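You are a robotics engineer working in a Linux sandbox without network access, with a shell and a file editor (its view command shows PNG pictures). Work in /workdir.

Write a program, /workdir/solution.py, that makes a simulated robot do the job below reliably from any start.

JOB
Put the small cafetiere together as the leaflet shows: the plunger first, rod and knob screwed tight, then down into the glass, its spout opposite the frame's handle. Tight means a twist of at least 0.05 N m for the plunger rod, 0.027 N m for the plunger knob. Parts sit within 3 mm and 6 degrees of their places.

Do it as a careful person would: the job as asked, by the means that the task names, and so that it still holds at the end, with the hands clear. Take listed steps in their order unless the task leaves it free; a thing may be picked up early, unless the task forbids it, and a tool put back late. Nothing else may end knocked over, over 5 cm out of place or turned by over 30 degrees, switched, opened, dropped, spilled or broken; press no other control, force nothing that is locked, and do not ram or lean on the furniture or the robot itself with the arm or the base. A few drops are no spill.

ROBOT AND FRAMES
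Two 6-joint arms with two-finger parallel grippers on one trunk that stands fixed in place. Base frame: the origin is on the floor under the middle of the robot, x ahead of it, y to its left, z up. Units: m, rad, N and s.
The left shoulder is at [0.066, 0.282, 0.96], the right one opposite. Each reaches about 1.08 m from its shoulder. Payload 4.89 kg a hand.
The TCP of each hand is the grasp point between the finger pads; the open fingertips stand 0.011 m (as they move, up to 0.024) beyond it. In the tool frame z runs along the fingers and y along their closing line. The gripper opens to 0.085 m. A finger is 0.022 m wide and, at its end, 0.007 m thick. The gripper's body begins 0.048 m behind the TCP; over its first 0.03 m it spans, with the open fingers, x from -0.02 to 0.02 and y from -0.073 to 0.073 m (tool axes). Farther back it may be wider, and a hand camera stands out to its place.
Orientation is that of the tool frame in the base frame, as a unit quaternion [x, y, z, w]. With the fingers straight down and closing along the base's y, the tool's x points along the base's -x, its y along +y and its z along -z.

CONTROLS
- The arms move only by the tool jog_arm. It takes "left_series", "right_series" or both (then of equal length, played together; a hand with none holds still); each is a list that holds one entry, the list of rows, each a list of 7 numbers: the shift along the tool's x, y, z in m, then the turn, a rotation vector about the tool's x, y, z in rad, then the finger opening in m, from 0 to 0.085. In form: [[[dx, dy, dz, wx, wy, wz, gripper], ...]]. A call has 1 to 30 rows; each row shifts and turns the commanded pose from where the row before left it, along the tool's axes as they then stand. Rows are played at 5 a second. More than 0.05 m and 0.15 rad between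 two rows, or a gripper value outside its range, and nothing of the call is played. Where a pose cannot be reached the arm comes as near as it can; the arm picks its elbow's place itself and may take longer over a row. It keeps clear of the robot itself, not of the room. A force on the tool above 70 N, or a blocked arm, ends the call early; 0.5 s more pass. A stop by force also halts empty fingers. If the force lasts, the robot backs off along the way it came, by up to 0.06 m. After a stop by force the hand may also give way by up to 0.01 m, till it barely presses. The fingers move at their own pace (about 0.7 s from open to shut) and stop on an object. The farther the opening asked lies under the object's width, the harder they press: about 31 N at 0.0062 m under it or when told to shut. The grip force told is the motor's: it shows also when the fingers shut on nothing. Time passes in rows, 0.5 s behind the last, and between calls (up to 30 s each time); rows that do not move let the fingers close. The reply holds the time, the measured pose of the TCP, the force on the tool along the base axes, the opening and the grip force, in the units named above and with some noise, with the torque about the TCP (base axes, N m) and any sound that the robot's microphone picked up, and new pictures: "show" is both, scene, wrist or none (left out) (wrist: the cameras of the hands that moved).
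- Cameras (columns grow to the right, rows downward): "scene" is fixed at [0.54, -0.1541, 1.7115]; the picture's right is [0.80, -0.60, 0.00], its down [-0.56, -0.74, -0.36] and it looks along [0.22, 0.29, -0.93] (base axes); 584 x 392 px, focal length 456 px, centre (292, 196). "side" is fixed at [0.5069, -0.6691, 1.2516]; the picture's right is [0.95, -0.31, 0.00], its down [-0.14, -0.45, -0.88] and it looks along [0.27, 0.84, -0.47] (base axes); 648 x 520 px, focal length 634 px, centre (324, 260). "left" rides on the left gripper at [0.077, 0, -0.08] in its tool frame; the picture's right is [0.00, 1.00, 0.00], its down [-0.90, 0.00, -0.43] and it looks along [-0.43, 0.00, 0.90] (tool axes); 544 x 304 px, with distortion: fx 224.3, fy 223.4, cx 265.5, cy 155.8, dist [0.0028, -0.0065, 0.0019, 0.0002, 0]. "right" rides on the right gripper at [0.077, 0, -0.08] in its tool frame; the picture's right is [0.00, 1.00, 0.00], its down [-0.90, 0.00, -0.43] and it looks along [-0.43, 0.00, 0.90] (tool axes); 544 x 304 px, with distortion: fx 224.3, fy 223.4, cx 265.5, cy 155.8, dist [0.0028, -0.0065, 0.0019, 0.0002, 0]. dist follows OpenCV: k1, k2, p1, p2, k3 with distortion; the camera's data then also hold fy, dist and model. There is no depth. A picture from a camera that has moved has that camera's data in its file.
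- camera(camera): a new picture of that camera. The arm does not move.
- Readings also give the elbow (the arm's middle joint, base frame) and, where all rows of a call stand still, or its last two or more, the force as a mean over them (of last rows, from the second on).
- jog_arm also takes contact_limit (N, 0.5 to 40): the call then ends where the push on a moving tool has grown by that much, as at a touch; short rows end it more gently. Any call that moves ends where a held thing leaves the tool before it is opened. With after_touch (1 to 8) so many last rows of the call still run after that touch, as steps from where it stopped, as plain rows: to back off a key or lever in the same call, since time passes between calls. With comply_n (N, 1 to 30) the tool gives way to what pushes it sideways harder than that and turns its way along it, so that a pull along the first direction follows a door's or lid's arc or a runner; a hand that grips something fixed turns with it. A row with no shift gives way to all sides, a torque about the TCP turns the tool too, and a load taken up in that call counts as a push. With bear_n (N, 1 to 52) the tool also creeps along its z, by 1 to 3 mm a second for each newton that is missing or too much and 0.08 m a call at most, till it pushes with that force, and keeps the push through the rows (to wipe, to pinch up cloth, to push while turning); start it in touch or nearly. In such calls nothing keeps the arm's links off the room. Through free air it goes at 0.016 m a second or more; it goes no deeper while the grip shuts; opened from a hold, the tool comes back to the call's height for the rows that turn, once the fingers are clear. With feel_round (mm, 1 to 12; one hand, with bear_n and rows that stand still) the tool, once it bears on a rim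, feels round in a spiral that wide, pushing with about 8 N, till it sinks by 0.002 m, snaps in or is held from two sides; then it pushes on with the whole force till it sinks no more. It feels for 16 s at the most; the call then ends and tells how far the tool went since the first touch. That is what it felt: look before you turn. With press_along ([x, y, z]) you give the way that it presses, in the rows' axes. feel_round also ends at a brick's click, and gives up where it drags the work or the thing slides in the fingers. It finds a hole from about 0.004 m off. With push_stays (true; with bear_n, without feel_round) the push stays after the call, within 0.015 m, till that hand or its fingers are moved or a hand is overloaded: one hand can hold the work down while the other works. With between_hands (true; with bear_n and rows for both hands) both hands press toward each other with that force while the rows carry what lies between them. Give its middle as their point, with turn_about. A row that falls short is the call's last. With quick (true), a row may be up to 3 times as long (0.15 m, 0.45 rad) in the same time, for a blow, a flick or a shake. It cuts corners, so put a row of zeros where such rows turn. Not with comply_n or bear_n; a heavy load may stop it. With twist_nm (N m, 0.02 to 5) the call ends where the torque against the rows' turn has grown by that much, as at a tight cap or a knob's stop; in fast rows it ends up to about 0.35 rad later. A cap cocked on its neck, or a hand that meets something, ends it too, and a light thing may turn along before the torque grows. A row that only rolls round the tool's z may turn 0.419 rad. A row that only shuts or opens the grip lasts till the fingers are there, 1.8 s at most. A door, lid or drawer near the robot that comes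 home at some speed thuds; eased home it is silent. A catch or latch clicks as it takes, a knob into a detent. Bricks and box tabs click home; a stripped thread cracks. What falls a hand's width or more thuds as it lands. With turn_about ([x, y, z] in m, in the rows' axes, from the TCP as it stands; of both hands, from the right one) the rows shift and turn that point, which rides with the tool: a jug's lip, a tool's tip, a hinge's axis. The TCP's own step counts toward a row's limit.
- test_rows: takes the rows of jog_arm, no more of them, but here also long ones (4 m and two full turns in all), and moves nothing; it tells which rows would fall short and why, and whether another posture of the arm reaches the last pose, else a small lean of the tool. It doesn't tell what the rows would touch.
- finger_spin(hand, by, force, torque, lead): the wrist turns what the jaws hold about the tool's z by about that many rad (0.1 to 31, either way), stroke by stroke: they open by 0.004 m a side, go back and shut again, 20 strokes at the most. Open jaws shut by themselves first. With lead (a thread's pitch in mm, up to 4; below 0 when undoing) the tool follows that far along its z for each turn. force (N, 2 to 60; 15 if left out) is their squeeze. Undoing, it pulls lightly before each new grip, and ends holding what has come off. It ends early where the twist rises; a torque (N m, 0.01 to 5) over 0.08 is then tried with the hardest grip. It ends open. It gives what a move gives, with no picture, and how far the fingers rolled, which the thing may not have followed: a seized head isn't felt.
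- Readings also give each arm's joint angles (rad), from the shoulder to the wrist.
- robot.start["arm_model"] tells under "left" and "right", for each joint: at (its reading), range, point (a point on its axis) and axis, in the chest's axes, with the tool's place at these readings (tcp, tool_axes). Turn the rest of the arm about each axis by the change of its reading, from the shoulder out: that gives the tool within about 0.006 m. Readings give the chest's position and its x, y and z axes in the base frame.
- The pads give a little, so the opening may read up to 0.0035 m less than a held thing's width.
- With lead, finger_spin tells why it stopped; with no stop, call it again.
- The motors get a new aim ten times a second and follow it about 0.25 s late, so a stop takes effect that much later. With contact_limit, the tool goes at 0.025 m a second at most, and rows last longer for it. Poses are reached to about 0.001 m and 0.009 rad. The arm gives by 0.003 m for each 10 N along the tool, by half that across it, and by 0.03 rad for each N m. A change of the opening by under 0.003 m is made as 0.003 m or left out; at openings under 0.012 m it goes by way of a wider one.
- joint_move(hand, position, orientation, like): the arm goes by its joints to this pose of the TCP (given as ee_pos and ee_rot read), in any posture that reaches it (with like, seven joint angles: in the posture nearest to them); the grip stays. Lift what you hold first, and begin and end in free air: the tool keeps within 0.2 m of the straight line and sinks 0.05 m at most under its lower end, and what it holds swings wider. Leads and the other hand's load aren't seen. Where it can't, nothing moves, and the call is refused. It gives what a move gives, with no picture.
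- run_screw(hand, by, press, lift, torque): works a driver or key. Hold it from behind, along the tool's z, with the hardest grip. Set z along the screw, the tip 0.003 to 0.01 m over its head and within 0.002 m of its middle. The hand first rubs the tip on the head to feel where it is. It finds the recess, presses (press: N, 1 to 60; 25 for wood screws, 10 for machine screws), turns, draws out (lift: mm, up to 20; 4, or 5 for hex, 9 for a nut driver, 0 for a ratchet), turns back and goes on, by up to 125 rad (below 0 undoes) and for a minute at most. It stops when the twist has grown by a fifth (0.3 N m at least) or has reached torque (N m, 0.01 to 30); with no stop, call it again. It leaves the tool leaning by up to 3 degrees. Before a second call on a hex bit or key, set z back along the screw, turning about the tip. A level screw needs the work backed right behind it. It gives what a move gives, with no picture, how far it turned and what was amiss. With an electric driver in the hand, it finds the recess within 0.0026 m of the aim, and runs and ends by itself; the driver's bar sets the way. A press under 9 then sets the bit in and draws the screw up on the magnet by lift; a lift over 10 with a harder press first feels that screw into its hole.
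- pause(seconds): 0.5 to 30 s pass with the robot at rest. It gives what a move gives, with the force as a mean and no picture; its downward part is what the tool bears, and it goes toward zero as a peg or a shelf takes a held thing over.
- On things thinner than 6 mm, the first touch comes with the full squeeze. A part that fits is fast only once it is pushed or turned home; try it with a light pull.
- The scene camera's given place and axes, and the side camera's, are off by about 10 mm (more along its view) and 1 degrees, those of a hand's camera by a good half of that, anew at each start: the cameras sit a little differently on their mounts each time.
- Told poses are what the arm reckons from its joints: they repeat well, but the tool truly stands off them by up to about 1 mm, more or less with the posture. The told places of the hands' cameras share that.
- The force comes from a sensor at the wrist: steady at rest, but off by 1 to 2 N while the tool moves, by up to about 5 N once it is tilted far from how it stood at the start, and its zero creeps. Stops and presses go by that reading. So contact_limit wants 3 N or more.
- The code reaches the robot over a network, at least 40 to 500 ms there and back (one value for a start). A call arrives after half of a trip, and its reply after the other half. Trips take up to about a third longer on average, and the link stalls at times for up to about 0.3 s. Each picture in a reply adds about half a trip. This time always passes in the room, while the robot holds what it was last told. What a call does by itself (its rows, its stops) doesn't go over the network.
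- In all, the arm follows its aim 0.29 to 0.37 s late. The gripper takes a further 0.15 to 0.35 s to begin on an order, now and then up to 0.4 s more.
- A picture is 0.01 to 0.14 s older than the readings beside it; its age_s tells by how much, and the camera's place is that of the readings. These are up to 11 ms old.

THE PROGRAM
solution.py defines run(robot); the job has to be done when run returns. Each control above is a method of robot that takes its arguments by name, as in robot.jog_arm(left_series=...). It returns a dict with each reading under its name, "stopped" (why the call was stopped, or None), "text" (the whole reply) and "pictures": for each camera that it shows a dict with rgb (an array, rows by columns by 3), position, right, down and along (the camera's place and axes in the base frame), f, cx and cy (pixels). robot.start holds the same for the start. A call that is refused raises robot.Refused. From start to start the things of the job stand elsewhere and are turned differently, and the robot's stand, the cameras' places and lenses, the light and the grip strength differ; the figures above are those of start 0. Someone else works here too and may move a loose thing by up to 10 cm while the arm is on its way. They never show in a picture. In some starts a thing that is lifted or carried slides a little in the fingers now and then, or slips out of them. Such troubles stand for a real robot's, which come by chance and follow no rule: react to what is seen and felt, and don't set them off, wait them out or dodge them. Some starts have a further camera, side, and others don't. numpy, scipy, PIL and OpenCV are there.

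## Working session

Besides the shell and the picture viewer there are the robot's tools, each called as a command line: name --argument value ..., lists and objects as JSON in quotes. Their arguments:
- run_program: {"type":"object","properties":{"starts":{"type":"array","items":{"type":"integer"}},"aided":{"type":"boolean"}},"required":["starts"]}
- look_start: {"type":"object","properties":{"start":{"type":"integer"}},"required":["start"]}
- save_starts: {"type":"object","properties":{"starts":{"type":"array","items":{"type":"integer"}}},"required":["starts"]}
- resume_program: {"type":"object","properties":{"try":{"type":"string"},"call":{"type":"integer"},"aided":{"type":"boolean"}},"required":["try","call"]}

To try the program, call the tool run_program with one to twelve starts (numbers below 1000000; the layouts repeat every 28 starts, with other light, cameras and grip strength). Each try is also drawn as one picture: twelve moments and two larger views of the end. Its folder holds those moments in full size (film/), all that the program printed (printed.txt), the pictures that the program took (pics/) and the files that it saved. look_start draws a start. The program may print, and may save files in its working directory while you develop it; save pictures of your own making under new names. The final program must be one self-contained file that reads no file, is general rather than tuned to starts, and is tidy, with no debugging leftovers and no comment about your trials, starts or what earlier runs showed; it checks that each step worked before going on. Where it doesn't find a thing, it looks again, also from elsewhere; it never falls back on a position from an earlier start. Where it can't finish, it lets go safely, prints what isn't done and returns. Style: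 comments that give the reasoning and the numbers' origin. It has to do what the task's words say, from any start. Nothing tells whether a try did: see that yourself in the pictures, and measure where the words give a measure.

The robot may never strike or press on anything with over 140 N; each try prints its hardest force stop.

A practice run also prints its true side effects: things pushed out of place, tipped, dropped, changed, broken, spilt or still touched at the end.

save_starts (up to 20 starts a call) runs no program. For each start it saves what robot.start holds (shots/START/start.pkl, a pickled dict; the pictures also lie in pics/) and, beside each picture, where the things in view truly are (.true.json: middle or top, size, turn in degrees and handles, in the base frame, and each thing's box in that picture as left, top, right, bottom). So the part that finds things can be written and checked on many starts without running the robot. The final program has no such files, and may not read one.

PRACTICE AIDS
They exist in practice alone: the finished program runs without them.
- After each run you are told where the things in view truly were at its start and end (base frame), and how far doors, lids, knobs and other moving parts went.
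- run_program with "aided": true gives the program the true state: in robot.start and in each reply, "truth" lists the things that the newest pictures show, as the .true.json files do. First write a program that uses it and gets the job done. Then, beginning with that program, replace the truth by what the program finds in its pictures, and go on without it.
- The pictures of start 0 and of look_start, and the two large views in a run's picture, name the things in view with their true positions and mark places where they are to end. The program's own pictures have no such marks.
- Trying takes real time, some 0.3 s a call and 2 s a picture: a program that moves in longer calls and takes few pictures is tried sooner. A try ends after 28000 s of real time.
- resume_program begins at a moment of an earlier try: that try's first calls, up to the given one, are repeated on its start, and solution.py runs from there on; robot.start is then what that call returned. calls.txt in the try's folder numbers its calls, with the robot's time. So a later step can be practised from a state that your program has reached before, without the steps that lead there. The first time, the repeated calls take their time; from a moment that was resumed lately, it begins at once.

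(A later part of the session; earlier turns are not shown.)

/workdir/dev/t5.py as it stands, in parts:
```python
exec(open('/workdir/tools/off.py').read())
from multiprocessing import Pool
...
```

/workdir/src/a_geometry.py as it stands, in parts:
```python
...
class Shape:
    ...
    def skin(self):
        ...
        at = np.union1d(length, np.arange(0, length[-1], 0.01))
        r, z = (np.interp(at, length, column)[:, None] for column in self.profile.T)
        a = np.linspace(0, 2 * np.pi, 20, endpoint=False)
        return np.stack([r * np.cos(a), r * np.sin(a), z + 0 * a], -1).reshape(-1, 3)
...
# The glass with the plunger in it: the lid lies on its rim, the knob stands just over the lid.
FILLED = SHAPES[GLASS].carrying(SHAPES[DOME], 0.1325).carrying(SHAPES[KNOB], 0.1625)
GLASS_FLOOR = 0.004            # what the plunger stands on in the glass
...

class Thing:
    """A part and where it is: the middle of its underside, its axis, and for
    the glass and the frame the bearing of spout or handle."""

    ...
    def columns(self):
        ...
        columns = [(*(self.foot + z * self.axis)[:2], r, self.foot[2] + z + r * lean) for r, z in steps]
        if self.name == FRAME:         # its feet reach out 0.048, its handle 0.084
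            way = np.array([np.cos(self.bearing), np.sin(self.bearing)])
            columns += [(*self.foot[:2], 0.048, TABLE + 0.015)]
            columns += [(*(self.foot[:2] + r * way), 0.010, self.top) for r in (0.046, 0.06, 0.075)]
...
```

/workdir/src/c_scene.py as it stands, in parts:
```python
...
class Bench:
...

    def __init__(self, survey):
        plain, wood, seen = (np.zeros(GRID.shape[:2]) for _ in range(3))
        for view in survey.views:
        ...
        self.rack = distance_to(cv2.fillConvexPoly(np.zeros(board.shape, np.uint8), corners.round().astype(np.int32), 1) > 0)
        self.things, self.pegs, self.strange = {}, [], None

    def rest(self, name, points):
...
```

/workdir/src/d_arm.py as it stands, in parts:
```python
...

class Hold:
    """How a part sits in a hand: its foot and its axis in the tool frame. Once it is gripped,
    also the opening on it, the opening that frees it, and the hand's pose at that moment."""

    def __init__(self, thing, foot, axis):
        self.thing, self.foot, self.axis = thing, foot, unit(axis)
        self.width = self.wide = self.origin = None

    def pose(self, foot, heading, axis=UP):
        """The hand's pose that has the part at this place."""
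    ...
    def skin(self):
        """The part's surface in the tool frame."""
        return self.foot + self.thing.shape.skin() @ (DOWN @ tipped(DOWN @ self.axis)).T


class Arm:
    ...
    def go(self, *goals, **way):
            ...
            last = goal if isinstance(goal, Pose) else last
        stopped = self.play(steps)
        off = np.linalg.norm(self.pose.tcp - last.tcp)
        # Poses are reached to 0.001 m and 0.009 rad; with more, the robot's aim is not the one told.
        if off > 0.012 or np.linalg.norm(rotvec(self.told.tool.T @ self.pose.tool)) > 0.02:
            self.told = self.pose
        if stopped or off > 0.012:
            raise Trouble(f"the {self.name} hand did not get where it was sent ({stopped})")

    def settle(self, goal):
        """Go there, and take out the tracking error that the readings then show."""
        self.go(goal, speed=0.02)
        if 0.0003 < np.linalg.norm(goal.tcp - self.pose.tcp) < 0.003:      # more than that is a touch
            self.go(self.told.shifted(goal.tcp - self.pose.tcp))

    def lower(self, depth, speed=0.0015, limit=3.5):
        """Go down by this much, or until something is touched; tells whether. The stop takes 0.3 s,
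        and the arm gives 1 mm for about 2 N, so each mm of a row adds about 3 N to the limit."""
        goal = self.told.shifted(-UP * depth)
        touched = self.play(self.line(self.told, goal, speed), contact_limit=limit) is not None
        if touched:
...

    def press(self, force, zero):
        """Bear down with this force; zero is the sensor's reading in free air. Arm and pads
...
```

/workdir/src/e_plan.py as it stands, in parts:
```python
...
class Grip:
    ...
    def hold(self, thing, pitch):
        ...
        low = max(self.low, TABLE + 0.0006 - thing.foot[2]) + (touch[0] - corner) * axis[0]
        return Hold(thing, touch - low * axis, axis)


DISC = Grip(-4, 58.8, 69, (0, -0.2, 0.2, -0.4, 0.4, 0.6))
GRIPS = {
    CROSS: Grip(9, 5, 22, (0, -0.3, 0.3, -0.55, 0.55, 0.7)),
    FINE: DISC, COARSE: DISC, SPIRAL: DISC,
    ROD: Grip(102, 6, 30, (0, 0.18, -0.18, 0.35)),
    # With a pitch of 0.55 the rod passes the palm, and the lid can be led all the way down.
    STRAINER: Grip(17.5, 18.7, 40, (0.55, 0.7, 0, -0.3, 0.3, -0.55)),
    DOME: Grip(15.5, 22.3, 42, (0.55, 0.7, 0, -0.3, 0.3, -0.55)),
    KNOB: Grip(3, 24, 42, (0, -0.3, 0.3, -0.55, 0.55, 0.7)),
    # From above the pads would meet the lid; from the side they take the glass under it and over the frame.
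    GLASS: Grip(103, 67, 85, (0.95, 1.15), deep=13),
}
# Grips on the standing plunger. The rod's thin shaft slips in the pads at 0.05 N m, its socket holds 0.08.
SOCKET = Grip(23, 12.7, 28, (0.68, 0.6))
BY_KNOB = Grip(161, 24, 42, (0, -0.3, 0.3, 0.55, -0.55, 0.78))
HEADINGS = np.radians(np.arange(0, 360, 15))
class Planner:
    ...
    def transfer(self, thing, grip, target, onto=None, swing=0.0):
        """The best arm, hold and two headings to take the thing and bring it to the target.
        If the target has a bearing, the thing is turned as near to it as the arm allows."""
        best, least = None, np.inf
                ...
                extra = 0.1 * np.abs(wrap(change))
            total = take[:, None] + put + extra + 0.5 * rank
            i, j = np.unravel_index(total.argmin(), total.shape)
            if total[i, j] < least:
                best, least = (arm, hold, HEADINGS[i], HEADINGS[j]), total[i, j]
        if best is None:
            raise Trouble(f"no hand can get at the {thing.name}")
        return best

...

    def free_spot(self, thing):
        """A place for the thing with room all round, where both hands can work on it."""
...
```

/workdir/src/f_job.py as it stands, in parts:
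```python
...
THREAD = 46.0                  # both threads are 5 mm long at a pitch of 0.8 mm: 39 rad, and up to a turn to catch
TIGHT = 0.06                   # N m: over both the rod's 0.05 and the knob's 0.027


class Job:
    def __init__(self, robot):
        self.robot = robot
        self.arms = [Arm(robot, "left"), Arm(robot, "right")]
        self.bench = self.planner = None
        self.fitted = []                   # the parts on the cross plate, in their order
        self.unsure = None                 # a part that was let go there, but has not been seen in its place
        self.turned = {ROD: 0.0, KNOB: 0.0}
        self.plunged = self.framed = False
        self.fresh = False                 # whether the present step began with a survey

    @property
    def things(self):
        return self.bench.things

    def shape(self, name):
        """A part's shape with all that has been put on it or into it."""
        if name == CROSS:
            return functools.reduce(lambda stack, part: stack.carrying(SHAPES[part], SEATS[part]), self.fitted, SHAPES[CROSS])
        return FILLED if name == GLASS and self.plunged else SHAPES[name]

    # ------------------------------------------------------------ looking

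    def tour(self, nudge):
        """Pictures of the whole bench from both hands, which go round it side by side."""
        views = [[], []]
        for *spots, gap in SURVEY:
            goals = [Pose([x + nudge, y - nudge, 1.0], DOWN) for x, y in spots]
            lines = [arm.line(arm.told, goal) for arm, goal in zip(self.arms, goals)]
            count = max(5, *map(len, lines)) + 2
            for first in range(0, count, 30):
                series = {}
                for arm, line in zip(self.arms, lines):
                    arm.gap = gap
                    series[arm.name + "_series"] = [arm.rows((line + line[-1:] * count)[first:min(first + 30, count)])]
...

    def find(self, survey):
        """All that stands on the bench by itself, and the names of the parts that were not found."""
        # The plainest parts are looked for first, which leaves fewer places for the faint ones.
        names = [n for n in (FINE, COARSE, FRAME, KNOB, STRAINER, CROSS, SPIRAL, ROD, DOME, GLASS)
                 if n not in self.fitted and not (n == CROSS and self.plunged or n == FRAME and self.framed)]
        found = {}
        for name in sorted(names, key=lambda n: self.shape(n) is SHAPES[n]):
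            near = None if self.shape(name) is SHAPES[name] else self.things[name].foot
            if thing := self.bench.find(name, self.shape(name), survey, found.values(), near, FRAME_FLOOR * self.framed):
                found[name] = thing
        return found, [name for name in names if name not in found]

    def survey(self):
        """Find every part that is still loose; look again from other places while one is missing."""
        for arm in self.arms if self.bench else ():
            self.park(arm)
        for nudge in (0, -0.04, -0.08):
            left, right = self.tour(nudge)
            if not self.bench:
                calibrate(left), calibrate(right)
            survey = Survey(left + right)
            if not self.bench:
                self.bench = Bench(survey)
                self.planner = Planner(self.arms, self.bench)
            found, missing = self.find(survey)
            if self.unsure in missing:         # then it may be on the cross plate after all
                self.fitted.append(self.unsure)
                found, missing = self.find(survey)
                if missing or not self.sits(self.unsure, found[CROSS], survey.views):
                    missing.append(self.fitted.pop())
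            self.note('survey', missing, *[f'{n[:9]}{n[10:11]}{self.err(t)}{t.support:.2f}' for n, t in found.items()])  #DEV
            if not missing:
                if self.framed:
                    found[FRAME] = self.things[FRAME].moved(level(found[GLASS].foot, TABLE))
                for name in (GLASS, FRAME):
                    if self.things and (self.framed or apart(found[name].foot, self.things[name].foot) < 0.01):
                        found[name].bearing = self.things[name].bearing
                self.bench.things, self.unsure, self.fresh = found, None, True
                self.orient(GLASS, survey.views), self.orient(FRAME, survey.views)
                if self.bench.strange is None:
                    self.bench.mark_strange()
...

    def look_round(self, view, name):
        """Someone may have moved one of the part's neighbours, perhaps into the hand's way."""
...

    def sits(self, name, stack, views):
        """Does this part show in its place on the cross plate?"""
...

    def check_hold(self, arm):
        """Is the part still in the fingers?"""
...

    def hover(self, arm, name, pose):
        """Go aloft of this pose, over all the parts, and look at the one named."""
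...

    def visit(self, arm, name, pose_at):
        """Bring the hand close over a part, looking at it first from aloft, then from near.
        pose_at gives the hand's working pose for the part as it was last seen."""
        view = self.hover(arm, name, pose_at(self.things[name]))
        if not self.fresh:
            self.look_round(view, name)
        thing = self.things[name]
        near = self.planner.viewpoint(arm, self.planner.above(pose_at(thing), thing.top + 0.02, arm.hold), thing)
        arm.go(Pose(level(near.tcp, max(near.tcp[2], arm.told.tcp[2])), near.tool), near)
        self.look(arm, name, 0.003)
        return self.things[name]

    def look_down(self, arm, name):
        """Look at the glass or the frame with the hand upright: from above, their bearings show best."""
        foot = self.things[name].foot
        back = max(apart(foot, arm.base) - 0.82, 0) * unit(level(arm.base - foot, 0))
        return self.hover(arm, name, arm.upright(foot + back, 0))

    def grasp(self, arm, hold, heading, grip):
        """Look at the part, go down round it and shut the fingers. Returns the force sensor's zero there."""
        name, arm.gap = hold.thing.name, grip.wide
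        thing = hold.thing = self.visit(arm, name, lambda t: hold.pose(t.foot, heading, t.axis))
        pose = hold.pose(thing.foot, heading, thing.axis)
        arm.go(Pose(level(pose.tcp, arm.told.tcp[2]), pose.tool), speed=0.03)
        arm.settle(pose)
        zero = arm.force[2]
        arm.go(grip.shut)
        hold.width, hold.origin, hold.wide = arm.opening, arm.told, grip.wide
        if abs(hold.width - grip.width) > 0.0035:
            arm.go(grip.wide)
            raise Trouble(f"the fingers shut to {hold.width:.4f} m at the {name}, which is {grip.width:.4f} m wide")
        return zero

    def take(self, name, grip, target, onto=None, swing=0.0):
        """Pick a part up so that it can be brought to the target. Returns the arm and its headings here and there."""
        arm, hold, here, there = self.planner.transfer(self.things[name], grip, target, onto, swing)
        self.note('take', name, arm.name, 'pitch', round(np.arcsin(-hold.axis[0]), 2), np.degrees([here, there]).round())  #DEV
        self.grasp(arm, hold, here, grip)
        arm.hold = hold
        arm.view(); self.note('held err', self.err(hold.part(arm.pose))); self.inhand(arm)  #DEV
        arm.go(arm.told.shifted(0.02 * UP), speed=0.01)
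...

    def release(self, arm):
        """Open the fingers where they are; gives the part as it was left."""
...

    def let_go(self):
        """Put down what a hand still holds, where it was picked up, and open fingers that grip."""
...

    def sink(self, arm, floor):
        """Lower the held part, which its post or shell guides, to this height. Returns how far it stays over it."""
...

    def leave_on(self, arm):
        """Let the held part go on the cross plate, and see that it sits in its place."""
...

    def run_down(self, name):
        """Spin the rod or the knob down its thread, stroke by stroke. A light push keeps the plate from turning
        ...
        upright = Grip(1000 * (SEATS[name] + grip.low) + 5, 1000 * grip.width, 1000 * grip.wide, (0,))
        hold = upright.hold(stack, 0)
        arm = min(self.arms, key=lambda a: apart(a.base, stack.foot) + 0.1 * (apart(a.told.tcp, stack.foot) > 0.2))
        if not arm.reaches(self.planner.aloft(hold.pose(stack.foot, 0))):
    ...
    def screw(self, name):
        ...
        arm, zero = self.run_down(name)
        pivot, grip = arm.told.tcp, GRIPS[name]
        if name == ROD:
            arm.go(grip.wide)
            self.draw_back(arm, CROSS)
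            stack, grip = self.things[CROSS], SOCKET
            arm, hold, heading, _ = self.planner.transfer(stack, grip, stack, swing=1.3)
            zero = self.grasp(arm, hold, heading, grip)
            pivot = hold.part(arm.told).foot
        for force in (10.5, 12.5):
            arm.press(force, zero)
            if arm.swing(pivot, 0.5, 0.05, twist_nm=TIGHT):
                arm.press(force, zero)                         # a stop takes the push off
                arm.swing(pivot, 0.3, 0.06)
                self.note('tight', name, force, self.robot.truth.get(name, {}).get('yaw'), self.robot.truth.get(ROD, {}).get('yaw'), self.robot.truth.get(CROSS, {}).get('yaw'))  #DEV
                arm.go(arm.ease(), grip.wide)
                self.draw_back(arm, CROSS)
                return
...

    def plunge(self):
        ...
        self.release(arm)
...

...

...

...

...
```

```bash
cd /workdir; cp -r src /tmp/src_018; python - <<'E'
exec(open('tools/sub.py').read())
# ---------------- geometry
sub('src/a_geometry.py',[
('''        r, z = (np.interp(at, length, column)[:, None] for column in self.profile.T)
''','''        r, z = (np.r_[np.interp(at, length, column), ring][:, None] for column, ring in zip(self.profile.T, self.rings.T))
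'''),
('''FILLED = SHAPES[GLASS].carrying(SHAPES[DOME], 0.1325)''','''LID = 0.1325
FILLED = SHAPES[GLASS].carrying(SHAPES[DOME], LID)'''),
('''        if self.name == FRAME:         # its feet reach out 0.048, its handle 0.084
            way = np.array([np.cos(self.bearing), np.sin(self.bearing)])
''','''        if self.handled:               # its feet reach out 0.048, its handle 0.084
            way = np.array([np.cos(self.bearing), np.sin(self.bearing)])
'''),
])
# ---------------- bench
sub('src/c_scene.py',[
('''    def __init__(self, survey):
        plain, wood, seen =''','''    def __init__(self):
        self.things, self.pegs = {}, []
        self.front = self.wall = self.bare = self.rack = self.strange = None

    def chart(self, survey):
        """Map the bare bench, its edges and the wooden rack."""
        plain, wood, seen ='''),
("        self.things, self.pegs, self.strange = {}, [], None\n",""),
])
# ---------------- arm
sub('src/d_arm.py',[
(('class Hold:','    def pose(self, foot, heading'),'''class Hold:
    """How a part sits in a hand: its foot and its axis in the tool frame, and how far it could slide down
    there. Once it is gripped, also the opening on it, the opening that frees it, and the hand's pose then."""

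    def __init__(self, thing, foot, axis, slack):
        self.thing, self.foot, self.axis, self.slack = thing, foot, unit(axis), slack
        self.width = self.wide = self.origin = None

'''),
('''        """The part's surface in the tool frame."""
        return self.foot + self.thing.shape.skin() @ (DOWN @ tipped(DOWN @ self.axis)).T
''','''        """The part's surface in the tool frame, both as it was gripped and slid down."""
        points = self.foot + self.thing.shape.skin() @ (DOWN @ tipped(DOWN @ self.axis)).T
        return np.vstack([points, points - self.slack * self.axis])
'''),
(("        stopped = self.play(steps)\n","    def press("),'''        stopped = self.play(steps)
        # The robot's own aim is never told, so rows are reckoned on from where the hand has come to rest.
        self.told = self.pose
        if stopped or np.linalg.norm(self.pose.tcp - last.tcp) > 0.012:
            raise Trouble(f"the {self.name} hand did not get where it was sent ({stopped})")

    def settle(self, goal):
        """Go there, and take out the error that the readings then show, also at the far end of a held part."""
        self.go(goal, speed=0.02)
        tip = self.hold.foot if self.hold else np.zeros(3)
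        if np.linalg.norm(goal.world(tip) - self.pose.world(tip)) > 0.0003:
            self.go(goal)

    def lower(self, depth, speed=0.0015, limit=3.5):
        """Go down by this much, or until something is touched; tells whether. The stop takes 0.3 s,
        and the arm gives 1 mm for about 2 N, so each mm of a row adds about 3 N to the limit."""
        return self.play(self.line(self.told, self.told.shifted(-UP * depth), speed), contact_limit=limit) is not None

'''),
])
# ---------------- planner
sub('src/e_plan.py',[
("        return Hold(thing, touch - low * axis, axis)\n","        return Hold(thing, touch - low * axis, axis, min(thing.shape.height - self.low, 0.03))\n"),
("    CROSS: Grip(9, 5, 22, (0, -0.3, 0.3, -0.55, 0.55, 0.7)),\n",""),
("(0, 0.18, -0.18, 0.35)),","(0, 0.18, -0.18, 0.35, -0.35, 0.55)),"),
("DISC = Grip(-4, 58.8, 69, (0, -0.2, 0.2, -0.4, 0.4, 0.6))","LEANS = (0, -0.3, 0.3, -0.55, 0.55, -0.75, 0.75, -0.95, 0.9)     # a pitched hand reaches farther\nDISC = Grip(-4, 58.8, 69, (0, -0.2, 0.2, -0.4, 0.4, 0.6))"),
("    STRAINER: Grip(17.5, 18.7, 40, (0.55, 0.7, 0, -0.3, 0.3, -0.55)),\n    DOME: Grip(15.5, 22.3, 42, (0.55, 0.7, 0, -0.3, 0.3, -0.55)),\n    KNOB: Grip(3, 24, 42, (0, -0.3, 0.3, -0.55, 0.55, 0.7)),",
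 "    STRAINER: Grip(17.5, 18.7, 40, (0.55, 0.7, *LEANS[:4], *LEANS[-2:])),\n    DOME: Grip(15.5, 22.3, 42, (0.55, 0.7, *LEANS[:4], *LEANS[-2:])),\n    KNOB: Grip(3, 24, 42, LEANS),"),
("    GLASS: Grip(103, 67, 85, (0.95, 1.15), deep=13),\n","    GLASS: Grip(103, 67, 85, (0.95, 1.15), deep=13),\n    FRAME: Grip(76, 75, 85, LEANS),\n"),
("BY_KNOB = Grip(161, 24, 42, (0, -0.3, 0.3, 0.55, -0.55, 0.78))","BY_SHAFT = Grip(120, 6, 30, LEANS)\nBY_KNOB = Grip(161, 24, 42, LEANS)"),
('''        If the target has a bearing, the thing is turned as near to it as the arm allows."""''','''        If the target has a bearing, the thing is turned as near to it as the arm allows. None if there are none."""'''),
('''            total = take[:, None] + put + extra + 0.5 * rank
''','''            if thing.bearing is not None:      # no finger is to come within 30 degrees of the handle, better none of the spout
                take = np.where(np.abs(np.sin(HEADINGS - thing.bearing)) > 0.87, take + (np.inf if thing.handled else 4), take)
            total = take[:, None] + put + extra + 0.5 * rank
'''),
('''        if best is None:
            raise Trouble(f"no hand can get at the {thing.name}")
''',''),
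(('    def free_spot(self',None),'''    def free_spots(self, thing):
        """Up to ten places for the thing, 0.035 apart, with room all round and within reach; the best first."""
        spots = GRID[::4, ::4].reshape(-1, 3) + UP * TABLE
        spots = np.vstack([level(thing.foot, TABLE), spots[(spots[:, 0] < 0.95) & (np.abs(spots[:, 1]) < 0.5)]])
        size = 0.085 if thing.name == FRAME else max(thing.shape.radius, 0.03)
        near, far = np.sort([np.hypot(*(spots - arm.base).T[:2]) for arm in self.arms], axis=0)
        low, high = (self.bench.clearance(spots + UP * z, [thing.name]) for z in (0.001, 0.07))
        inside = spots[:, 0] - self.bench.front
        # An upright hand reaches 0.87 from its shoulder's axis at the knob's height, a pitched one 0.97.
        merit = np.minimum(low - size, 0.04) + 0.5 * np.minimum(high, 0.13) + 0.5 * np.minimum(inside, 0.1) - (near > 0.86)
        if thing.name == CROSS:                # both hands work on it, and leaving it where it is saves a move
            merit -= 0.5 * np.maximum(far - 0.86, 0) + (far > 0.96)
            merit[0] += 0.025 * (thing.foot[2] < TABLE + 0.001)
        else:
            merit -= 0.5 * np.linalg.norm(spots - spots[0], axis=1)
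        merit[np.minimum(low, inside - 0.005) < size + 0.018] = -np.inf
        best = []
        while len(best) < 10 and np.isfinite(merit.max()):
            best.append(spots[merit.argmax()])
            merit[np.linalg.norm(spots - best[-1], axis=1) < 0.035] = -np.inf
        return best
'''),
])
# ---------------- job
sub('src/f_job.py',[
(('class Job:','    # ------------------------------------------------------------ looking'),'''class Job:
    def __init__(self, robot):
        self.robot = robot
        self.arms = [Arm(robot, "left"), Arm(robot, "right")]
        self.bench = Bench()
        self.planner = Planner(self.arms, self.bench)
        self.fitted = []                   # the parts that are in their places; the cross plate stands for the plunger
        self.unsure = None                 # the part that is on its way there, but has not been seen there
        self.turned = {ROD: 0.0, KNOB: 0.0}
        self.fresh = False                 # whether the present step began with a survey

    @property
    def things(self):
        return self.bench.things

    @property
    def framed(self):
        return GLASS in self.fitted

    def shape(self, name):
        """A part's shape with all that has been put on it or into it."""
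        if name == CROSS:
            return built([part for part in self.fitted if part in SEATS])
        return FILLED if name == GLASS and CROSS in self.fitted else SHAPES[name]

    def grip(self, name):
        """How to carry a part as it now is."""
        if name != CROSS:
            return GRIPS[name]
        if ROD in self.fitted:
            return BY_KNOB if KNOB in self.fitted else BY_SHAFT
        return Grip(1000 * SEATS[[FINE, COARSE, SPIRAL, ROD][len(self.fitted)]] + 3, 5, 22, LEANS)      # by the stud

'''),
(('    def find(self, survey):','    def look_round('),'''    def find(self, survey):
        """All that stands on the bench by itself, and the names of the parts that were not found."""
        # The plainest parts are looked for first, which leaves fewer places for the faint ones.
        names = [n for n in (FINE, COARSE, FRAME, KNOB, STRAINER, CROSS, SPIRAL, ROD, DOME)
                 if n not in self.fitted and not (n == FRAME and self.framed)] + [GLASS]
        found = {}
        for name in sorted(names, key=lambda n: self.shape(n) is SHAPES[n]):
            near = None if self.shape(name) is SHAPES[name] else self.things[name].foot
            if thing := self.bench.find(name, self.shape(name), survey, found.values(), near, FRAME_FLOOR * self.framed):
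                found[name] = thing
        return found, [name for name in names if name not in found]

    def survey(self):
        """Find every part that is still loose; look again from other places while one is missing."""
        for arm in self.arms if self.things else ():
            self.park(arm)
        for nudge in (0, -0.04, -0.08):
            left, right = self.tour(nudge)
            if self.bench.bare is None:
                calibrate(left), calibrate(right)
            survey = Survey(left + right)
            self.bench.chart(survey)
            found, missing = self.find(survey)
            if missing and self.unsure:        # then that part may be in its place after all
                self.fitted.append(self.unsure)
                found, others = self.find(survey)
                if others or not self.sits(self.unsure, found, survey.views):
                    self.fitted.pop()
                else:
                    missing = []
            self.note('survey', missing, *[f'{n[:9]}{n[10:11]}{self.err(t)}{t.support:.2f}' for n, t in found.items()])  #DEV
            if not missing:
                if self.framed:
                    found[FRAME] = self.things[FRAME].moved(level(found[GLASS].foot, TABLE))
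                for name in (GLASS, FRAME):
                    if self.things and (self.framed or apart(found[name].foot, self.things[name].foot) < 0.01):
                        found[name].bearing = self.things[name].bearing
                self.bench.things, self.unsure, self.fresh = found, None, True
                self.orient(GLASS, survey.views), self.orient(FRAME, survey.views)
                self.bench.mark_strange()
                return
        raise Trouble("cannot find the " + ", the ".join(missing))

    def orient(self, name, views):
        """Take the bearing of spout or handle from these views, if they show it clearly."""
        thing, glass = self.things[name], self.things[GLASS]
        if glass.shape is FILLED:
            skin = FILLED.skin()
            views = [view.without(glass.world(skin[skin[:, 2] >= LID])) for view in views]
        if name == FRAME:
            seen = with_handle(thing, views, 0.003)
            clear = mark(seen, views)[1]
            if thing.bearing is None or clear > 0.45:
                self.things[FRAME] = seen
            bearing = seen.bearing  #DEV
        else:
            bearing, clear = mark(glass, views)
            if thing.bearing is None or clear > 0.2:
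                self.things[GLASS] = glass.facing(bearing)
        self.note('   bearing', name, round(np.degrees(bearing) % 360, 1), round(clear, 2), 'was', thing.bearing and round(np.degrees(thing.bearing) % 360, 1), 'true', (self.robot.truth.get(name, {}).get('yaw', np.nan) + 180 * (name == GLASS)) % 360, self.err(self.things[name]))  #DEV

    def measure(self, name, views, spread):
        """Fit a part anew in these views."""
        before = self.things[name]
        thing = locate(before, views, spread)
        moved = apart(thing.foot, before.foot) > 0.005
        self.note('look', name, 'moved', ((thing.foot - before.foot) * 1e3).round(1), 'sup', round(thing.support, 2), 'share', round(views[0].outline(thing)[3], 2), 'err', self.err(thing))  #DEV
        if thing.support < FOUND * (1 if moved else 0.7):      # a faint outline will do right where the part was
            raise Trouble(f"the {name} is not where it was")
        if name not in (GLASS, FRAME):
            self.things[name] = thing
        elif moved or unit(views[0].eye - level(thing.foot, thing.top))[2] > 0.6:
            # A flat line of sight tells little about the distance to a rim, so then only a clear change counts.
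            self.things[name] = thing
            self.orient(name, views)

    def look(self, arm, name, spread):
        """Measure a part from where the hand is. Returns the view."""
        view = arm.view()
        if arm.hold:
            self.check_hold(arm)
        self.measure(name, [view], spread)
        return view

    def circle(self, name):
        """Measure the glass or the frame from three sides, so that neither spout nor handle can hide."""
        foot, views = self.things[name].foot, []
        arm, other = sorted(self.arms, key=lambda a: apart(a.base, foot))
        self.park(other)
        for roll in (-2.1, 0, 2.1):
            spot = foot + 0.04 * arm.upright(foot, roll).tool[:, 0]        # towards the camera's side
            spot += max(apart(spot, arm.base) - 0.84, 0) * unit(level(arm.base - spot, 0))
            pose = self.planner.aloft(arm.upright(spot, roll))
            if self.planner.room(arm, pose, arm.gap) > 0.012:
                arm.go(*self.planner.route(arm, pose))
                views.append(arm.view())
        self.measure(name, views or [arm.view()], 0.02)
        if self.framed:
            self.things[FRAME].foot = level(self.things[GLASS].foot, TABLE)
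            self.orient(FRAME, views)

'''),
(('    def sits(self','    def check_hold'),'''    def sits(self, name, things, views):
        """Does this part show in its place?"""
        if name == GLASS:
            return apart(things[GLASS].foot, self.things[FRAME].foot) < 0.01
        part = Thing(DOME, things[GLASS].foot + LID * UP) if name == CROSS else Thing(name, things[CROSS].foot + SEATS[name] * UP)
        self.note('   sits', name, round(locate(part, views, 0.003).support, 2))  #DEV
        return locate(part, views, 0.003).support > FOUND

'''),
(('    def hover(self','    def release('),'''    def visit(self, arm, name, pose_at):
        """Bring the hand close over a part, looking at it first from aloft, then from near.
        pose_at gives the hand's working pose for the part as it was last seen."""
        self.park(next(other for other in self.arms if other is not arm))
        thing = self.things[name]
        arm.go(*self.planner.route(arm, self.planner.viewpoint(arm, self.planner.aloft(pose_at(thing), arm.hold), thing)))
        view = self.look(arm, name, 0.02)
        if not self.fresh:
            self.look_round(view, name)
        thing = self.things[name]
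        near = self.planner.viewpoint(arm, self.planner.above(pose_at(thing), thing.top + 0.015, arm.hold), thing)
        arm.go(Pose(level(near.tcp, max(near.tcp[2], arm.told.tcp[2])), near.tool), near)
        self.look(arm, name, 0.003)
        pose = pose_at(self.things[name])
        arm.settle(Pose(level(pose.tcp, arm.told.tcp[2]), pose.tool))
        return self.things[name]

    def grasp(self, arm, hold, heading, grip):
        """Look at the part, go down round it and shut the fingers. Returns the force sensor's zero there."""
        name, arm.gap = hold.thing.name, grip.wide
        thing = hold.thing = self.visit(arm, name, lambda t: hold.pose(t.foot, heading, t.axis))
        pose = hold.pose(thing.foot, heading, thing.axis)
        if arm.lower(arm.told.tcp[2] - pose.tcp[2] - 0.002, speed=0.005, limit=7):
            raise Trouble(f"the fingers met something on their way down to the {name}")
        arm.told = arm.pose
        arm.go(pose)
        zero = arm.force[2]
        arm.go(grip.shut)
        hold.width, hold.origin, hold.wide = arm.opening, arm.told, grip.wide
        if abs(hold.width - grip.width) > 0.0035:
            arm.go(grip.wide)
            raise Trouble(f"the fingers shut to {hold.width:.4f} m at the {name}, which is {grip.width:.4f} m wide")
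        return zero

    def lift(self, move, grip):
        """Pick a part up as planned."""
        arm, hold, here, _ = move
        self.note('take', hold.thing.name, arm.name, 'pitch', round(np.arcsin(-hold.axis[0]), 2), np.degrees(move[2:]).round())  #DEV
        self.grasp(arm, hold, here, grip)
        arm.hold = hold
        self.held(arm)  #DEV
        arm.go(arm.told.shifted(0.02 * UP), speed=0.01)
        if abs(hold.thing.foot[2] - PEGS) < 0.002:
            self.bench.pegs.append((*hold.thing.foot[:2], 0.006, PEGS + 0.015))

    def shift(self, name, spots):
        """Carry a part to the first of these spots on the bench that a hand can bring it to; tells whether."""
        thing, grip = self.things[name], self.grip(name)
        for spot in spots:
            if apart(spot, thing.foot) < 0.02 and thing.foot[2] < TABLE + 0.001:
                return True
            if move := self.planner.transfer(thing, grip, Thing(name, spot)):
                self.note('shift', name, spot)  #DEV
                arm, hold, here, there = move
                self.lift(move, grip)
                self.put_down(arm, hold.pose(spot, there))
                self.things[name] = Thing(name, spot, UP, thing.bearing and thing.bearing + there - here, thing.shape)
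                self.draw_back(arm, name)
                return True
        return False

    def helps(self, name, spot, wish):
        """Would the wished move be possible if this part stood at that spot?"""
        thing = self.things[name]
        self.things[name] = thing.moved(spot, UP)
        move, self.things[name] = wish(), thing
        return move is not None

    def plan(self, name, grip, onto, height=0.0, swing=0.0):
        """Plan the move that brings a part to this height over the foot of another; onto itself, just a grip.
        Where it is hemmed in at either end, one of the parts there is first shifted to make room."""
        def wish():
            part, base = self.things[name], self.things[onto]
            target = Thing(name, base.foot + height * UP, bearing=base.bearing + np.pi if base.handled else None)
            return self.planner.transfer(part, grip, part if name == onto else target, onto, swing)

        def distance(other):
            return min(apart(self.things[other].foot, self.things[end].foot) for end in (name, onto)) + 0.1 * (other == FRAME)

        move = wish()
        for other in sorted(set(self.things) - {FINE, COARSE, SPIRAL, ROD}, key=distance):      # those belong on the rack
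            if not move and not self.framed and distance(other) < 0.4:
                spots = self.planner.free_spots(self.things[other])
                if self.shift(other, (spot for spot in spots if self.helps(other, spot, wish))):
                    move = wish()
        if not move:
            raise Trouble(f"no hand can get at the {name}")
        return move

    def take(self, name, onto, height, swing=0.0):
        """Pick a part up so that it can be brought onto another. Returns the arm and its headings here and there."""
        grip = self.grip(name)
        move = arm, _, here, there = self.plan(name, grip, onto, height, swing)
        self.unsure = name
        self.lift(move, grip)
        return arm, here, there

'''),
(('    def let_go(self','    def sink('),'''    def put_down(self, arm, pose):
        """Set the held part down where it would stand at this pose, and let it go."""
        drop = arm.hold.slack + 0.008
        arm.go(*self.planner.route(arm, pose.shifted(drop * UP)))
        arm.lower(drop + 0.001, speed=0.002)
        self.release(arm)

    def let_go(self):
        """Put down what a hand still holds, where it was picked up, and open fingers that grip."""
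        for arm in self.arms:
            if arm.hold and arm.opening > arm.hold.width - 0.002:
                self.put_down(arm, arm.hold.origin)
            arm.hold = None
            if arm.gap < arm.opening - 0.002:
                arm.go(arm.ease(), min(arm.opening + 0.012, 0.085))

    def offer(self, arm, heading, onto, mouth=0.0):
        """Bring the held part close over another one; its hole begins mouth above its foot.
        Returns where its foot is when the two first meet."""
        def meeting(base):
            return level(base.foot, base.top - mouth)

        hold, point = arm.hold, meeting(self.visit(arm, onto, lambda t: arm.hold.pose(meeting(t), heading)))
        if arm.lower(arm.height(arm.told) - point[2] - 0.007, speed=0.003, limit=5):
            self.check_hold(arm)
            slid = arm.height(arm.pose) - point[2]             # they met early, so it has slid in the fingers
            self.note('slid', round(slid * 1e3, 1))  #DEV
            if slid > hold.slack + 0.012:
                raise Trouble(f"the {hold.thing.name} met something on its way down")
            hold.foot, hold.slack = hold.foot - slid * hold.axis, max(hold.slack - slid, 0)
            hold.origin = hold.origin.shifted(slid * UP)
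            arm.go(arm.told.shifted(0.009 * UP))
        return point

    def peck(self, arm, heading, meeting, depth, spacing=0.001, threaded=False):
        """Feel the held part down by depth past the meeting point, trying round it while it lands on top.
        If it has slid a little in the fingers, a spot that is clearly deeper than another counts as well.
        A threaded part must be stopped at that depth. Returns the meeting point at which it went on."""
        name, sunk = arm.hold.thing.name, {}
        for offset in [*PECKS, None]:
            if sunk and max(sunk.values()) > min(sunk.values()) + 0.6 * depth or offset is None:
                offset = max(sunk, key=sunk.get)
            aim = meeting + spacing * np.array([*offset, 0])
            clear = 0.007 - min([0, *sunk.values()])           # enough to get a threaded part off its post again
            if sunk:
                arm.go(arm.told.shifted(UP * (aim[2] + clear - arm.height(arm.told))), speed=0.02)
            arm.settle(arm.hold.pose(aim + UP * clear, heading))
            touched = arm.lower(arm.height(arm.pose) - aim[2] + depth + 0.0045 * threaded)
            sunk[offset] = aim[2] - arm.height(arm.pose)
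            self.note('peck', np.round(offset, 1), 'sunk', round(sunk[offset] * 1e3, 1), touched)  #DEV
            if arm.opening < arm.hold.width - 0.002:
                self.check_hold(arm)
            if threaded and not touched and sunk[offset] > depth + 0.003:
                raise Trouble(f"the {name} went down beside its thread")
            if sunk[offset] > min(depth - 0.0017, min(sunk.values()) + 0.6 * depth):
                return aim
        raise Trouble(f"the {name} does not go on")

'''),
(('    def leave_on(self','    def run_down('),'''    def leave_on(self, arm, onto):
        """Let the held part go, and see that it sits in its place."""
        name = self.release(arm).name
        del self.things[name]
        self.things[onto].shape = FILLED if onto == GLASS else built([*self.fitted, name])
        view = self.draw_back(arm, onto)
        if not self.sits(name, self.things, [view]):
            raise Trouble(f"the {name} is not in its place")
        self.fitted.append(name)
        self.unsure = None

    # ------------------------------------------------------------ the steps

    def place_cross(self):
        """The plunger is built on the cross plate, so that must lie where the hands can work, best
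        where a hand will later get at the rod's socket."""
        def socket():
            stack = Thing(CROSS, self.things[CROSS].foot, shape=built([FINE, COARSE, SPIRAL, ROD]))
            return self.planner.transfer(stack, SOCKET, stack, swing=SWING)

        spots = self.planner.free_spots(self.things[CROSS])
        if not self.shift(CROSS, itertools.chain((spot for spot in spots if self.helps(CROSS, spot, socket)), spots)):
            self.plan(CROSS, self.grip(CROSS), CROSS)          # makes room round it, for the next try
            raise Trouble("the cross plate cannot be laid out")

    def slide_on(self, name):
        """Put a disc on the stud, or a lid on the rod."""
        arm, _, heading = self.take(name, CROSS, SEATS[name] + 0.005)
        meeting = self.offer(arm, heading, CROSS, 0.010 if name == DOME else 0)      # the dome is hollow
        stack = self.things[CROSS]
        seat = stack.foot[2] + SEATS[name]
        if GRIPS[name] is DISC:
            # The fingertips stand 4 mm under a disc, so it is let go 5 mm over its seat.
            self.peck(arm, heading, meeting, meeting[2] - seat - 0.005)
        else:
            meeting = self.peck(arm, heading, meeting, 0.006)
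            self.peck(arm, heading, meeting - 0.012 * UP, 0.008, spacing=0.0005)     # the shoulder under the thread
            # Where the rod would meet the palm, the lid is let go with 55 mm of it through the hub.
            self.sink(arm, seat + 0.003 if arm.hold.axis[0] < -0.5 else stack.top - 0.053 - SHAPES[name].height)
        self.leave_on(arm, CROSS)

    def start_thread(self, name):
        """Set the rod on the stud or the knob on the rod, and give it a first turn so that it stands."""
        arm, _, heading = self.take(name, CROSS, SEATS[name] + 0.005, swing=1.0)
        meeting = self.offer(arm, heading, CROSS)
        zero = arm.force[2]
        self.peck(arm, heading, meeting, 0.0042, threaded=True)        # the thread begins 4.2 mm inside either part
        arm.press(6, zero)
        arm.swing(arm.hold.part(arm.told).foot, 1.0, 0.1)
        self.turned[name] = 1.0
        self.leave_on(arm, CROSS)

'''),
("        hold = upright.hold(stack, 0)\n","        hold = upright.hold(stack, 0)\n"),
(("        pivot, grip = arm.told.tcp, GRIPS[name]\n","    def steps(self)"),'''        pivot, grip = arm.told.tcp, GRIPS[name]
        if name == ROD:
            arm.go(grip.wide)
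            self.draw_back(arm, CROSS)
            grip = SOCKET
            arm, hold, heading, _ = self.plan(CROSS, grip, CROSS, swing=SWING)
            zero = self.grasp(arm, hold, heading, grip)
            pivot = hold.part(arm.told).foot
        force = 10.5 if self.turned[name] < THREAD + 8 else 12.5       # harder on a second try
        arm.press(force, zero)
        if not arm.swing(pivot, SWING - 0.3, 0.05, twist_nm=TIGHT):
            raise Trouble(f"the {name} turns without getting tight")
        arm.press(force, zero)                 # a stop takes the push off
        arm.swing(pivot, 0.3, 0.06)
        self.note('tight', name, force, self.robot.truth.get(name, {}).get('yaw'), self.robot.truth.get(ROD, {}).get('yaw'), self.robot.truth.get(CROSS, {}).get('yaw'))  #DEV
        arm.go(arm.ease(), grip.wide)
        self.draw_back(arm, CROSS)

    def plunge(self, _):
        """Carry the plunger by its knob and lower it to the glass's floor; the lids stay behind on the rim."""
        arm, _, heading = self.take(CROSS, GLASS, GLASS_FLOOR)
        self.peck(arm, heading, self.offer(arm, heading, GLASS), 0.012, spacing=0.0015)
        if self.sink(arm, self.things[GLASS].foot[2] + GLASS_FLOOR) > arm.hold.slack:
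            raise Trouble("the plunger sticks in the glass")
        self.leave_on(arm, GLASS)

    def frame_glass(self):
        """Set the glass into the frame. Where the arm cannot turn it far enough
        in one go, it takes a new grip there and turns it on."""
        def miss():
            return wrap(self.things[FRAME].bearing + np.pi - self.things[GLASS].bearing)

        if not self.framed:
            self.circle(FRAME)
        for _ in range(6):
            self.circle(GLASS)
            self.note('glass miss', round(np.degrees(miss()), 1), self.framed)  #DEV
            if self.framed and abs(miss()) < np.radians(3):    # half of what is allowed; the bearings are good to 1 degree
                return
            arm, here, there = self.take(GLASS, FRAME, FRAME_FLOOR)
            there += np.clip(wrap(here + miss() - there), -HEADINGS[1], HEADINGS[1])
            if self.framed:
                arm.go(arm.hold.pose(arm.hold.part(arm.told).foot, there), pivot=arm.hold.foot)
            else:
                self.peck(arm, there, self.offer(arm, there, FRAME), 0.012, spacing=0.0012)
            if self.sink(arm, TABLE + FRAME_FLOOR) > 0.02:
                raise Trouble("the glass sticks in the frame")
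            glass = self.release(arm)
            self.things[GLASS] = Thing(GLASS, level(glass.foot, TABLE + FRAME_FLOOR), UP, glass.bearing + there - here, FILLED)
            self.fitted, self.unsure = self.fitted + [GLASS] * (not self.framed), None
        raise Trouble("the spout does not come opposite the handle")

'''),
('''        def put(name, action):
            return f"put the {name} on", lambda: action(name), lambda: name in self.fitted
''','''        def put(name, action):
            return f"put the {name} on", lambda: action(name), lambda: name in self.fitted
'''),
("    def plunge(self, _):","    def plunge(self):"),
("self.plunge, lambda: self.plunged)","self.plunge, lambda: CROSS in self.fitted)"),
("if failures or not self.bench:","if failures or not self.things:"),
("for arm in job.arms if job.bench and job.things else ():","for arm in job.arms if job.things else ():"),
("TIGHT = 0.06                   # N m: over both the rod's 0.05 and the knob's 0.027\n","TIGHT = 0.06                   # N m: over both the rod's 0.05 and the knob's 0.027\nSWING = 0.75                   # the turn for tightening: the twist builds up within 0.3 rad\n"),
])
sub('src/a_geometry.py',[('''

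class Thing:''','''

def built(parts):
    """The shape of the cross plate with these parts on it."""
    return functools.reduce(lambda stack, part: stack.carrying(SHAPES[part], SEATS[part]), parts, SHAPES[CROSS])


class Thing:''')])
sub('tools/off.py',[("job.plunged=job.framed=False","pass"),("job.bench=b=Bench(sv);","job.bench=b=Bench(); b.chart(sv);")])
E
cat dev/mock.py dev/t5.py dev/u8.py tools/build.py
```

```text
exec(open('/workdir/tools/off.py').read())
import traceback
class Refused(Exception): pass
class Mock:
    Refused=Refused
    def __init__(s,d):
        s.start=d; s.r=dict(d); s.t=0; s.n=0; s.width={}; s.strokes=0; s.truth={}; s.bad=0; s.pics=0
        s.P={h:Pose(d[h+'_ee_pos'],Rotation.from_quat(d[h+'_ee_rot']).as_matrix()) for h in('left','right')}
    def jog_arm(s,show=None,contact_limit=None,twist_nm=None,turn_about=None,**k):
        stop=None; s.n+=1; s.pics+=bool(show)
        for key,(rows,) in k.items():
            h=key[:-7]; P=s.P[h]; assert 0<len(rows)<=30,len(rows)
            if twist_nm:
                s.strokes+=1
                if turn_about is not None or s.strokes%7==0: rows=rows[:len(rows)//2]; stop='twist'
            for w in rows:
                w=np.array(w); assert np.linalg.norm(w[:3])<=.05 and (np.linalg.norm(w[3:6])<=.15 or not w[:5].any() and abs(w[5])<=.419) and 0<=w[6]<=.085,w
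                a=np.array(turn_about if turn_about is not None else (0,0,0.)); R=P.tool@turn(w[3:6]); P=Pose(P.world(a+w[:3])-R@a,R)
                if not s.arms[h].reaches(P): s.bad+=1; s.where=(h,P.tcp,s.step,s.arms[h].posture(P)[2])
                s.r[h+'_opening']=max(w[6],s.width.get(h,0))
                if w[6]>s.width.get(h,0)+.0085 and s.shut: s.width[h]=0
                s.shut=w[6]<s.width.get(h,0)
            s.P[h]=P; s.r[h+'_ee_pos']=P.tcp; s.r[h+'_ee_rot']=Rotation.from_matrix(P.tool).as_quat(); s.r[h+'_contact_force']=[0,0,0]
        s.t+=.2*len(rows)+.8; return dict(s.r,stopped=stop)
def one(s):
    import io
    d=pickle.load(open(f'shots/{s}/start.pkl','rb')); rb=Mock(d); rb.shut=False; out=[]; rb.step=''
    class J(Job):
        def note(j,*a):
            if a[0]=='STEP': rb.step=a[1]
            if a[0]=='take': out.append(f'{a[1].split()[0][:3]}{a[1].split()[1][:2]}:{a[2][0]}{a[4]:g}')
            if a[0]=='spot': out.append(f'spot{a[1][:2]}{"" if apart(a[1],j.things[CROSS].foot)>.02 else "="}')
            if a[0]=='TROUBLE': out.append(f'!!{rb.step}: {a[1]}'); raise KeyError
            if a[0]=='low': out.append(a[1])
        def err(j,t): return 0
        def extra(j,t): return False
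        def inhand(j,a): pass
        def sits(j,*a): return True
        def orient(j,*a): pass
        def look_round(j,*a): pass
        def survey(j):
            j.tour(0); j.bench=pickle.load(open(f'/tmp/bench_{s}.pkl','rb')); j.planner=Planner(j.arms,j.bench)
        def look(j,arm,name,spread):
            v=arm.view(); sh=v.outline(j.things[name])[3]
            if sh<.45: j.note('low',f'<{name[-5:]} {sh:.1f} {spread}>')
            return v
        def grasp(j,arm,hold,heading,grip):
            rb.width[arm.name]=grip.width; rb.shut=False; return Job.grasp(j,arm,hold,heading,grip)
    job=J(rb); rb.arms={a.name:a for a in job.arms}; t0=time.time()
    Arm.press=lambda *a:None
    try: job.work()
    except KeyError: pass
    except Exception: out.append(traceback.format_exc()[-700:])
    print(s,f't{rb.t:.0f} n{rb.n} p{rb.pics} cpu{time.time()-t0:.0f}',*( [f'UNREACH{rb.bad}',rb.where] if rb.bad else []),*out,flush=True)
if __name__=='__main__':
    from multiprocessing import Pool
    Pool(2).map(one,[int(a) for a in sys.argv[1:]] or sorted(int(f[11:-4]) for f in glob.glob('/tmp/bench_*.pkl')),1)
exec(open('/workdir/tools/off.py').read())
from multiprocessing import Pool
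def one(r):
    arms,D=load(r); D=D[:5]; T=truths(D); V=[]
    for h,a in arms.items():
        W=[a.view(d) for _,d in D]; calibrate(W); V+=W
    t0=time.time(); S=Survey(V); B=Bench(S); out=[]; found={}
    for n in (FINE,COARSE,FRAME,KNOB,STRAINER,CROSS,SPIRAL,ROD,DOME,GLASS):
        tr=truth_thing(T[n]); c=B.find(n,SHAPES[n],S,found.values())
        if c is None: out.append(f'{n[:6]} NONE'); continue
        if n in (GLASS,FRAME): c.bearing=mark(c,V)[0]
        found[n]=c; e=apart(c.foot,tr.foot)*1e3; lean=np.degrees(np.arccos(min(1,c.axis[2]))); m=c.support*likeness(c,V)
        if e>3 or lean>.1 or m<.3 and n not in (GLASS,FRAME): out.append(f'{n} e{e:.0f} lean{lean:.0f}/{T[n]["tilt"]} m{m:.2f}')
        if n in(GLASS,FRAME): out.append(f'{n[10:]} m{m:.2f} clear{mark(c,V)[1]:.2f} db{np.degrees(wrap(c.bearing-np.radians(T[n]["yaw"]+180*(n==GLASS)))):.1f}')
    B.things=found; B.mark_strange(); pickle.dump(B,open('/tmp/bench_'+r.split('start')[1]+'.pkl','wb'))
    print(r[8:],round(time.time()-t0,1),'|'.join(out),flush=True)
if __name__=='__main__': Pool(2).map(one,sys.argv[1:] or sorted(glob.glob('runs/01[56]_start*')))
import pickle,glob,os,warnings; warnings.simplefilter('error')
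import numpy as np
os.makedirs('/tmp/u8',exist_ok=True); os.chdir('/tmp/u8')
exec(open('/workdir/solution.py').read()); warnings.simplefilter('ignore',ResourceWarning)
D={int(f[-7:-4]):pickle.load(open(f,'rb')) for f in glob.glob('/workdir/runs/017_start6/v*.pkl')}
class R:
    start=D[0]; Refused=KeyError; q=[]
    def jog_arm(s,**k): return D[s.q.pop(0)]
r=R(); spy=Spy(r); j=Job(spy); r.q=[1,2,3,4]; j.survey(); L,Rr=j.arms
r.q=[7]; v=j.look(Rr,FINE,0.02); j.look_round(v,FINE)
Rr.hold=DISC.hold(j.things[FINE],0); Rr.hold.width=0.058; r.q=[17]; v=j.look(Rr,CROSS,0.02); j.look_round(v,CROSS); Rr.hold=None
r.q=[26]; v=j.look(Rr,CROSS,0.006); j.sits(FINE,j.things[CROSS],[v])
r.q=[263]; j.look(L,GLASS,0.02); j.plunged=True; j.things[GLASS].shape=FILLED; r.q=[272,276,286]; j.look(L,GLASS,0.02);j.look(L,GLASS,0.02); j.look(L,FRAME,0.02)
j.framed=True; j.things[GLASS].foot=np.array([.805,.459,.748]); r.q=[295]; v=j.look(L,GLASS,.02); j.orient(FRAME,[v]); j.framed=j.plunged=False
j.unsure=FINE; j.park=lambda a:None; r.q=[1,2,3,4]; j.survey(); print(j.extra('x'))
import glob,sys
mode=sys.argv[1] if len(sys.argv)>1 else 'dev'
s=''.join(open(f).read() for f in sorted(glob.glob('/workdir/src/[a-y]_*.py')))
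if mode=='final': s=''.join(l for l in s.splitlines(True) if not l.rstrip().endswith('#DEV'))
else: s+=open('/workdir/dev/log.py').read()+''.join(open(f).read() for f in sys.argv[2:])
open('/workdir/solution.py','w').write(s); compile(s,'solution.py','exec'); print(mode,s.count('\n'),'lines')
```

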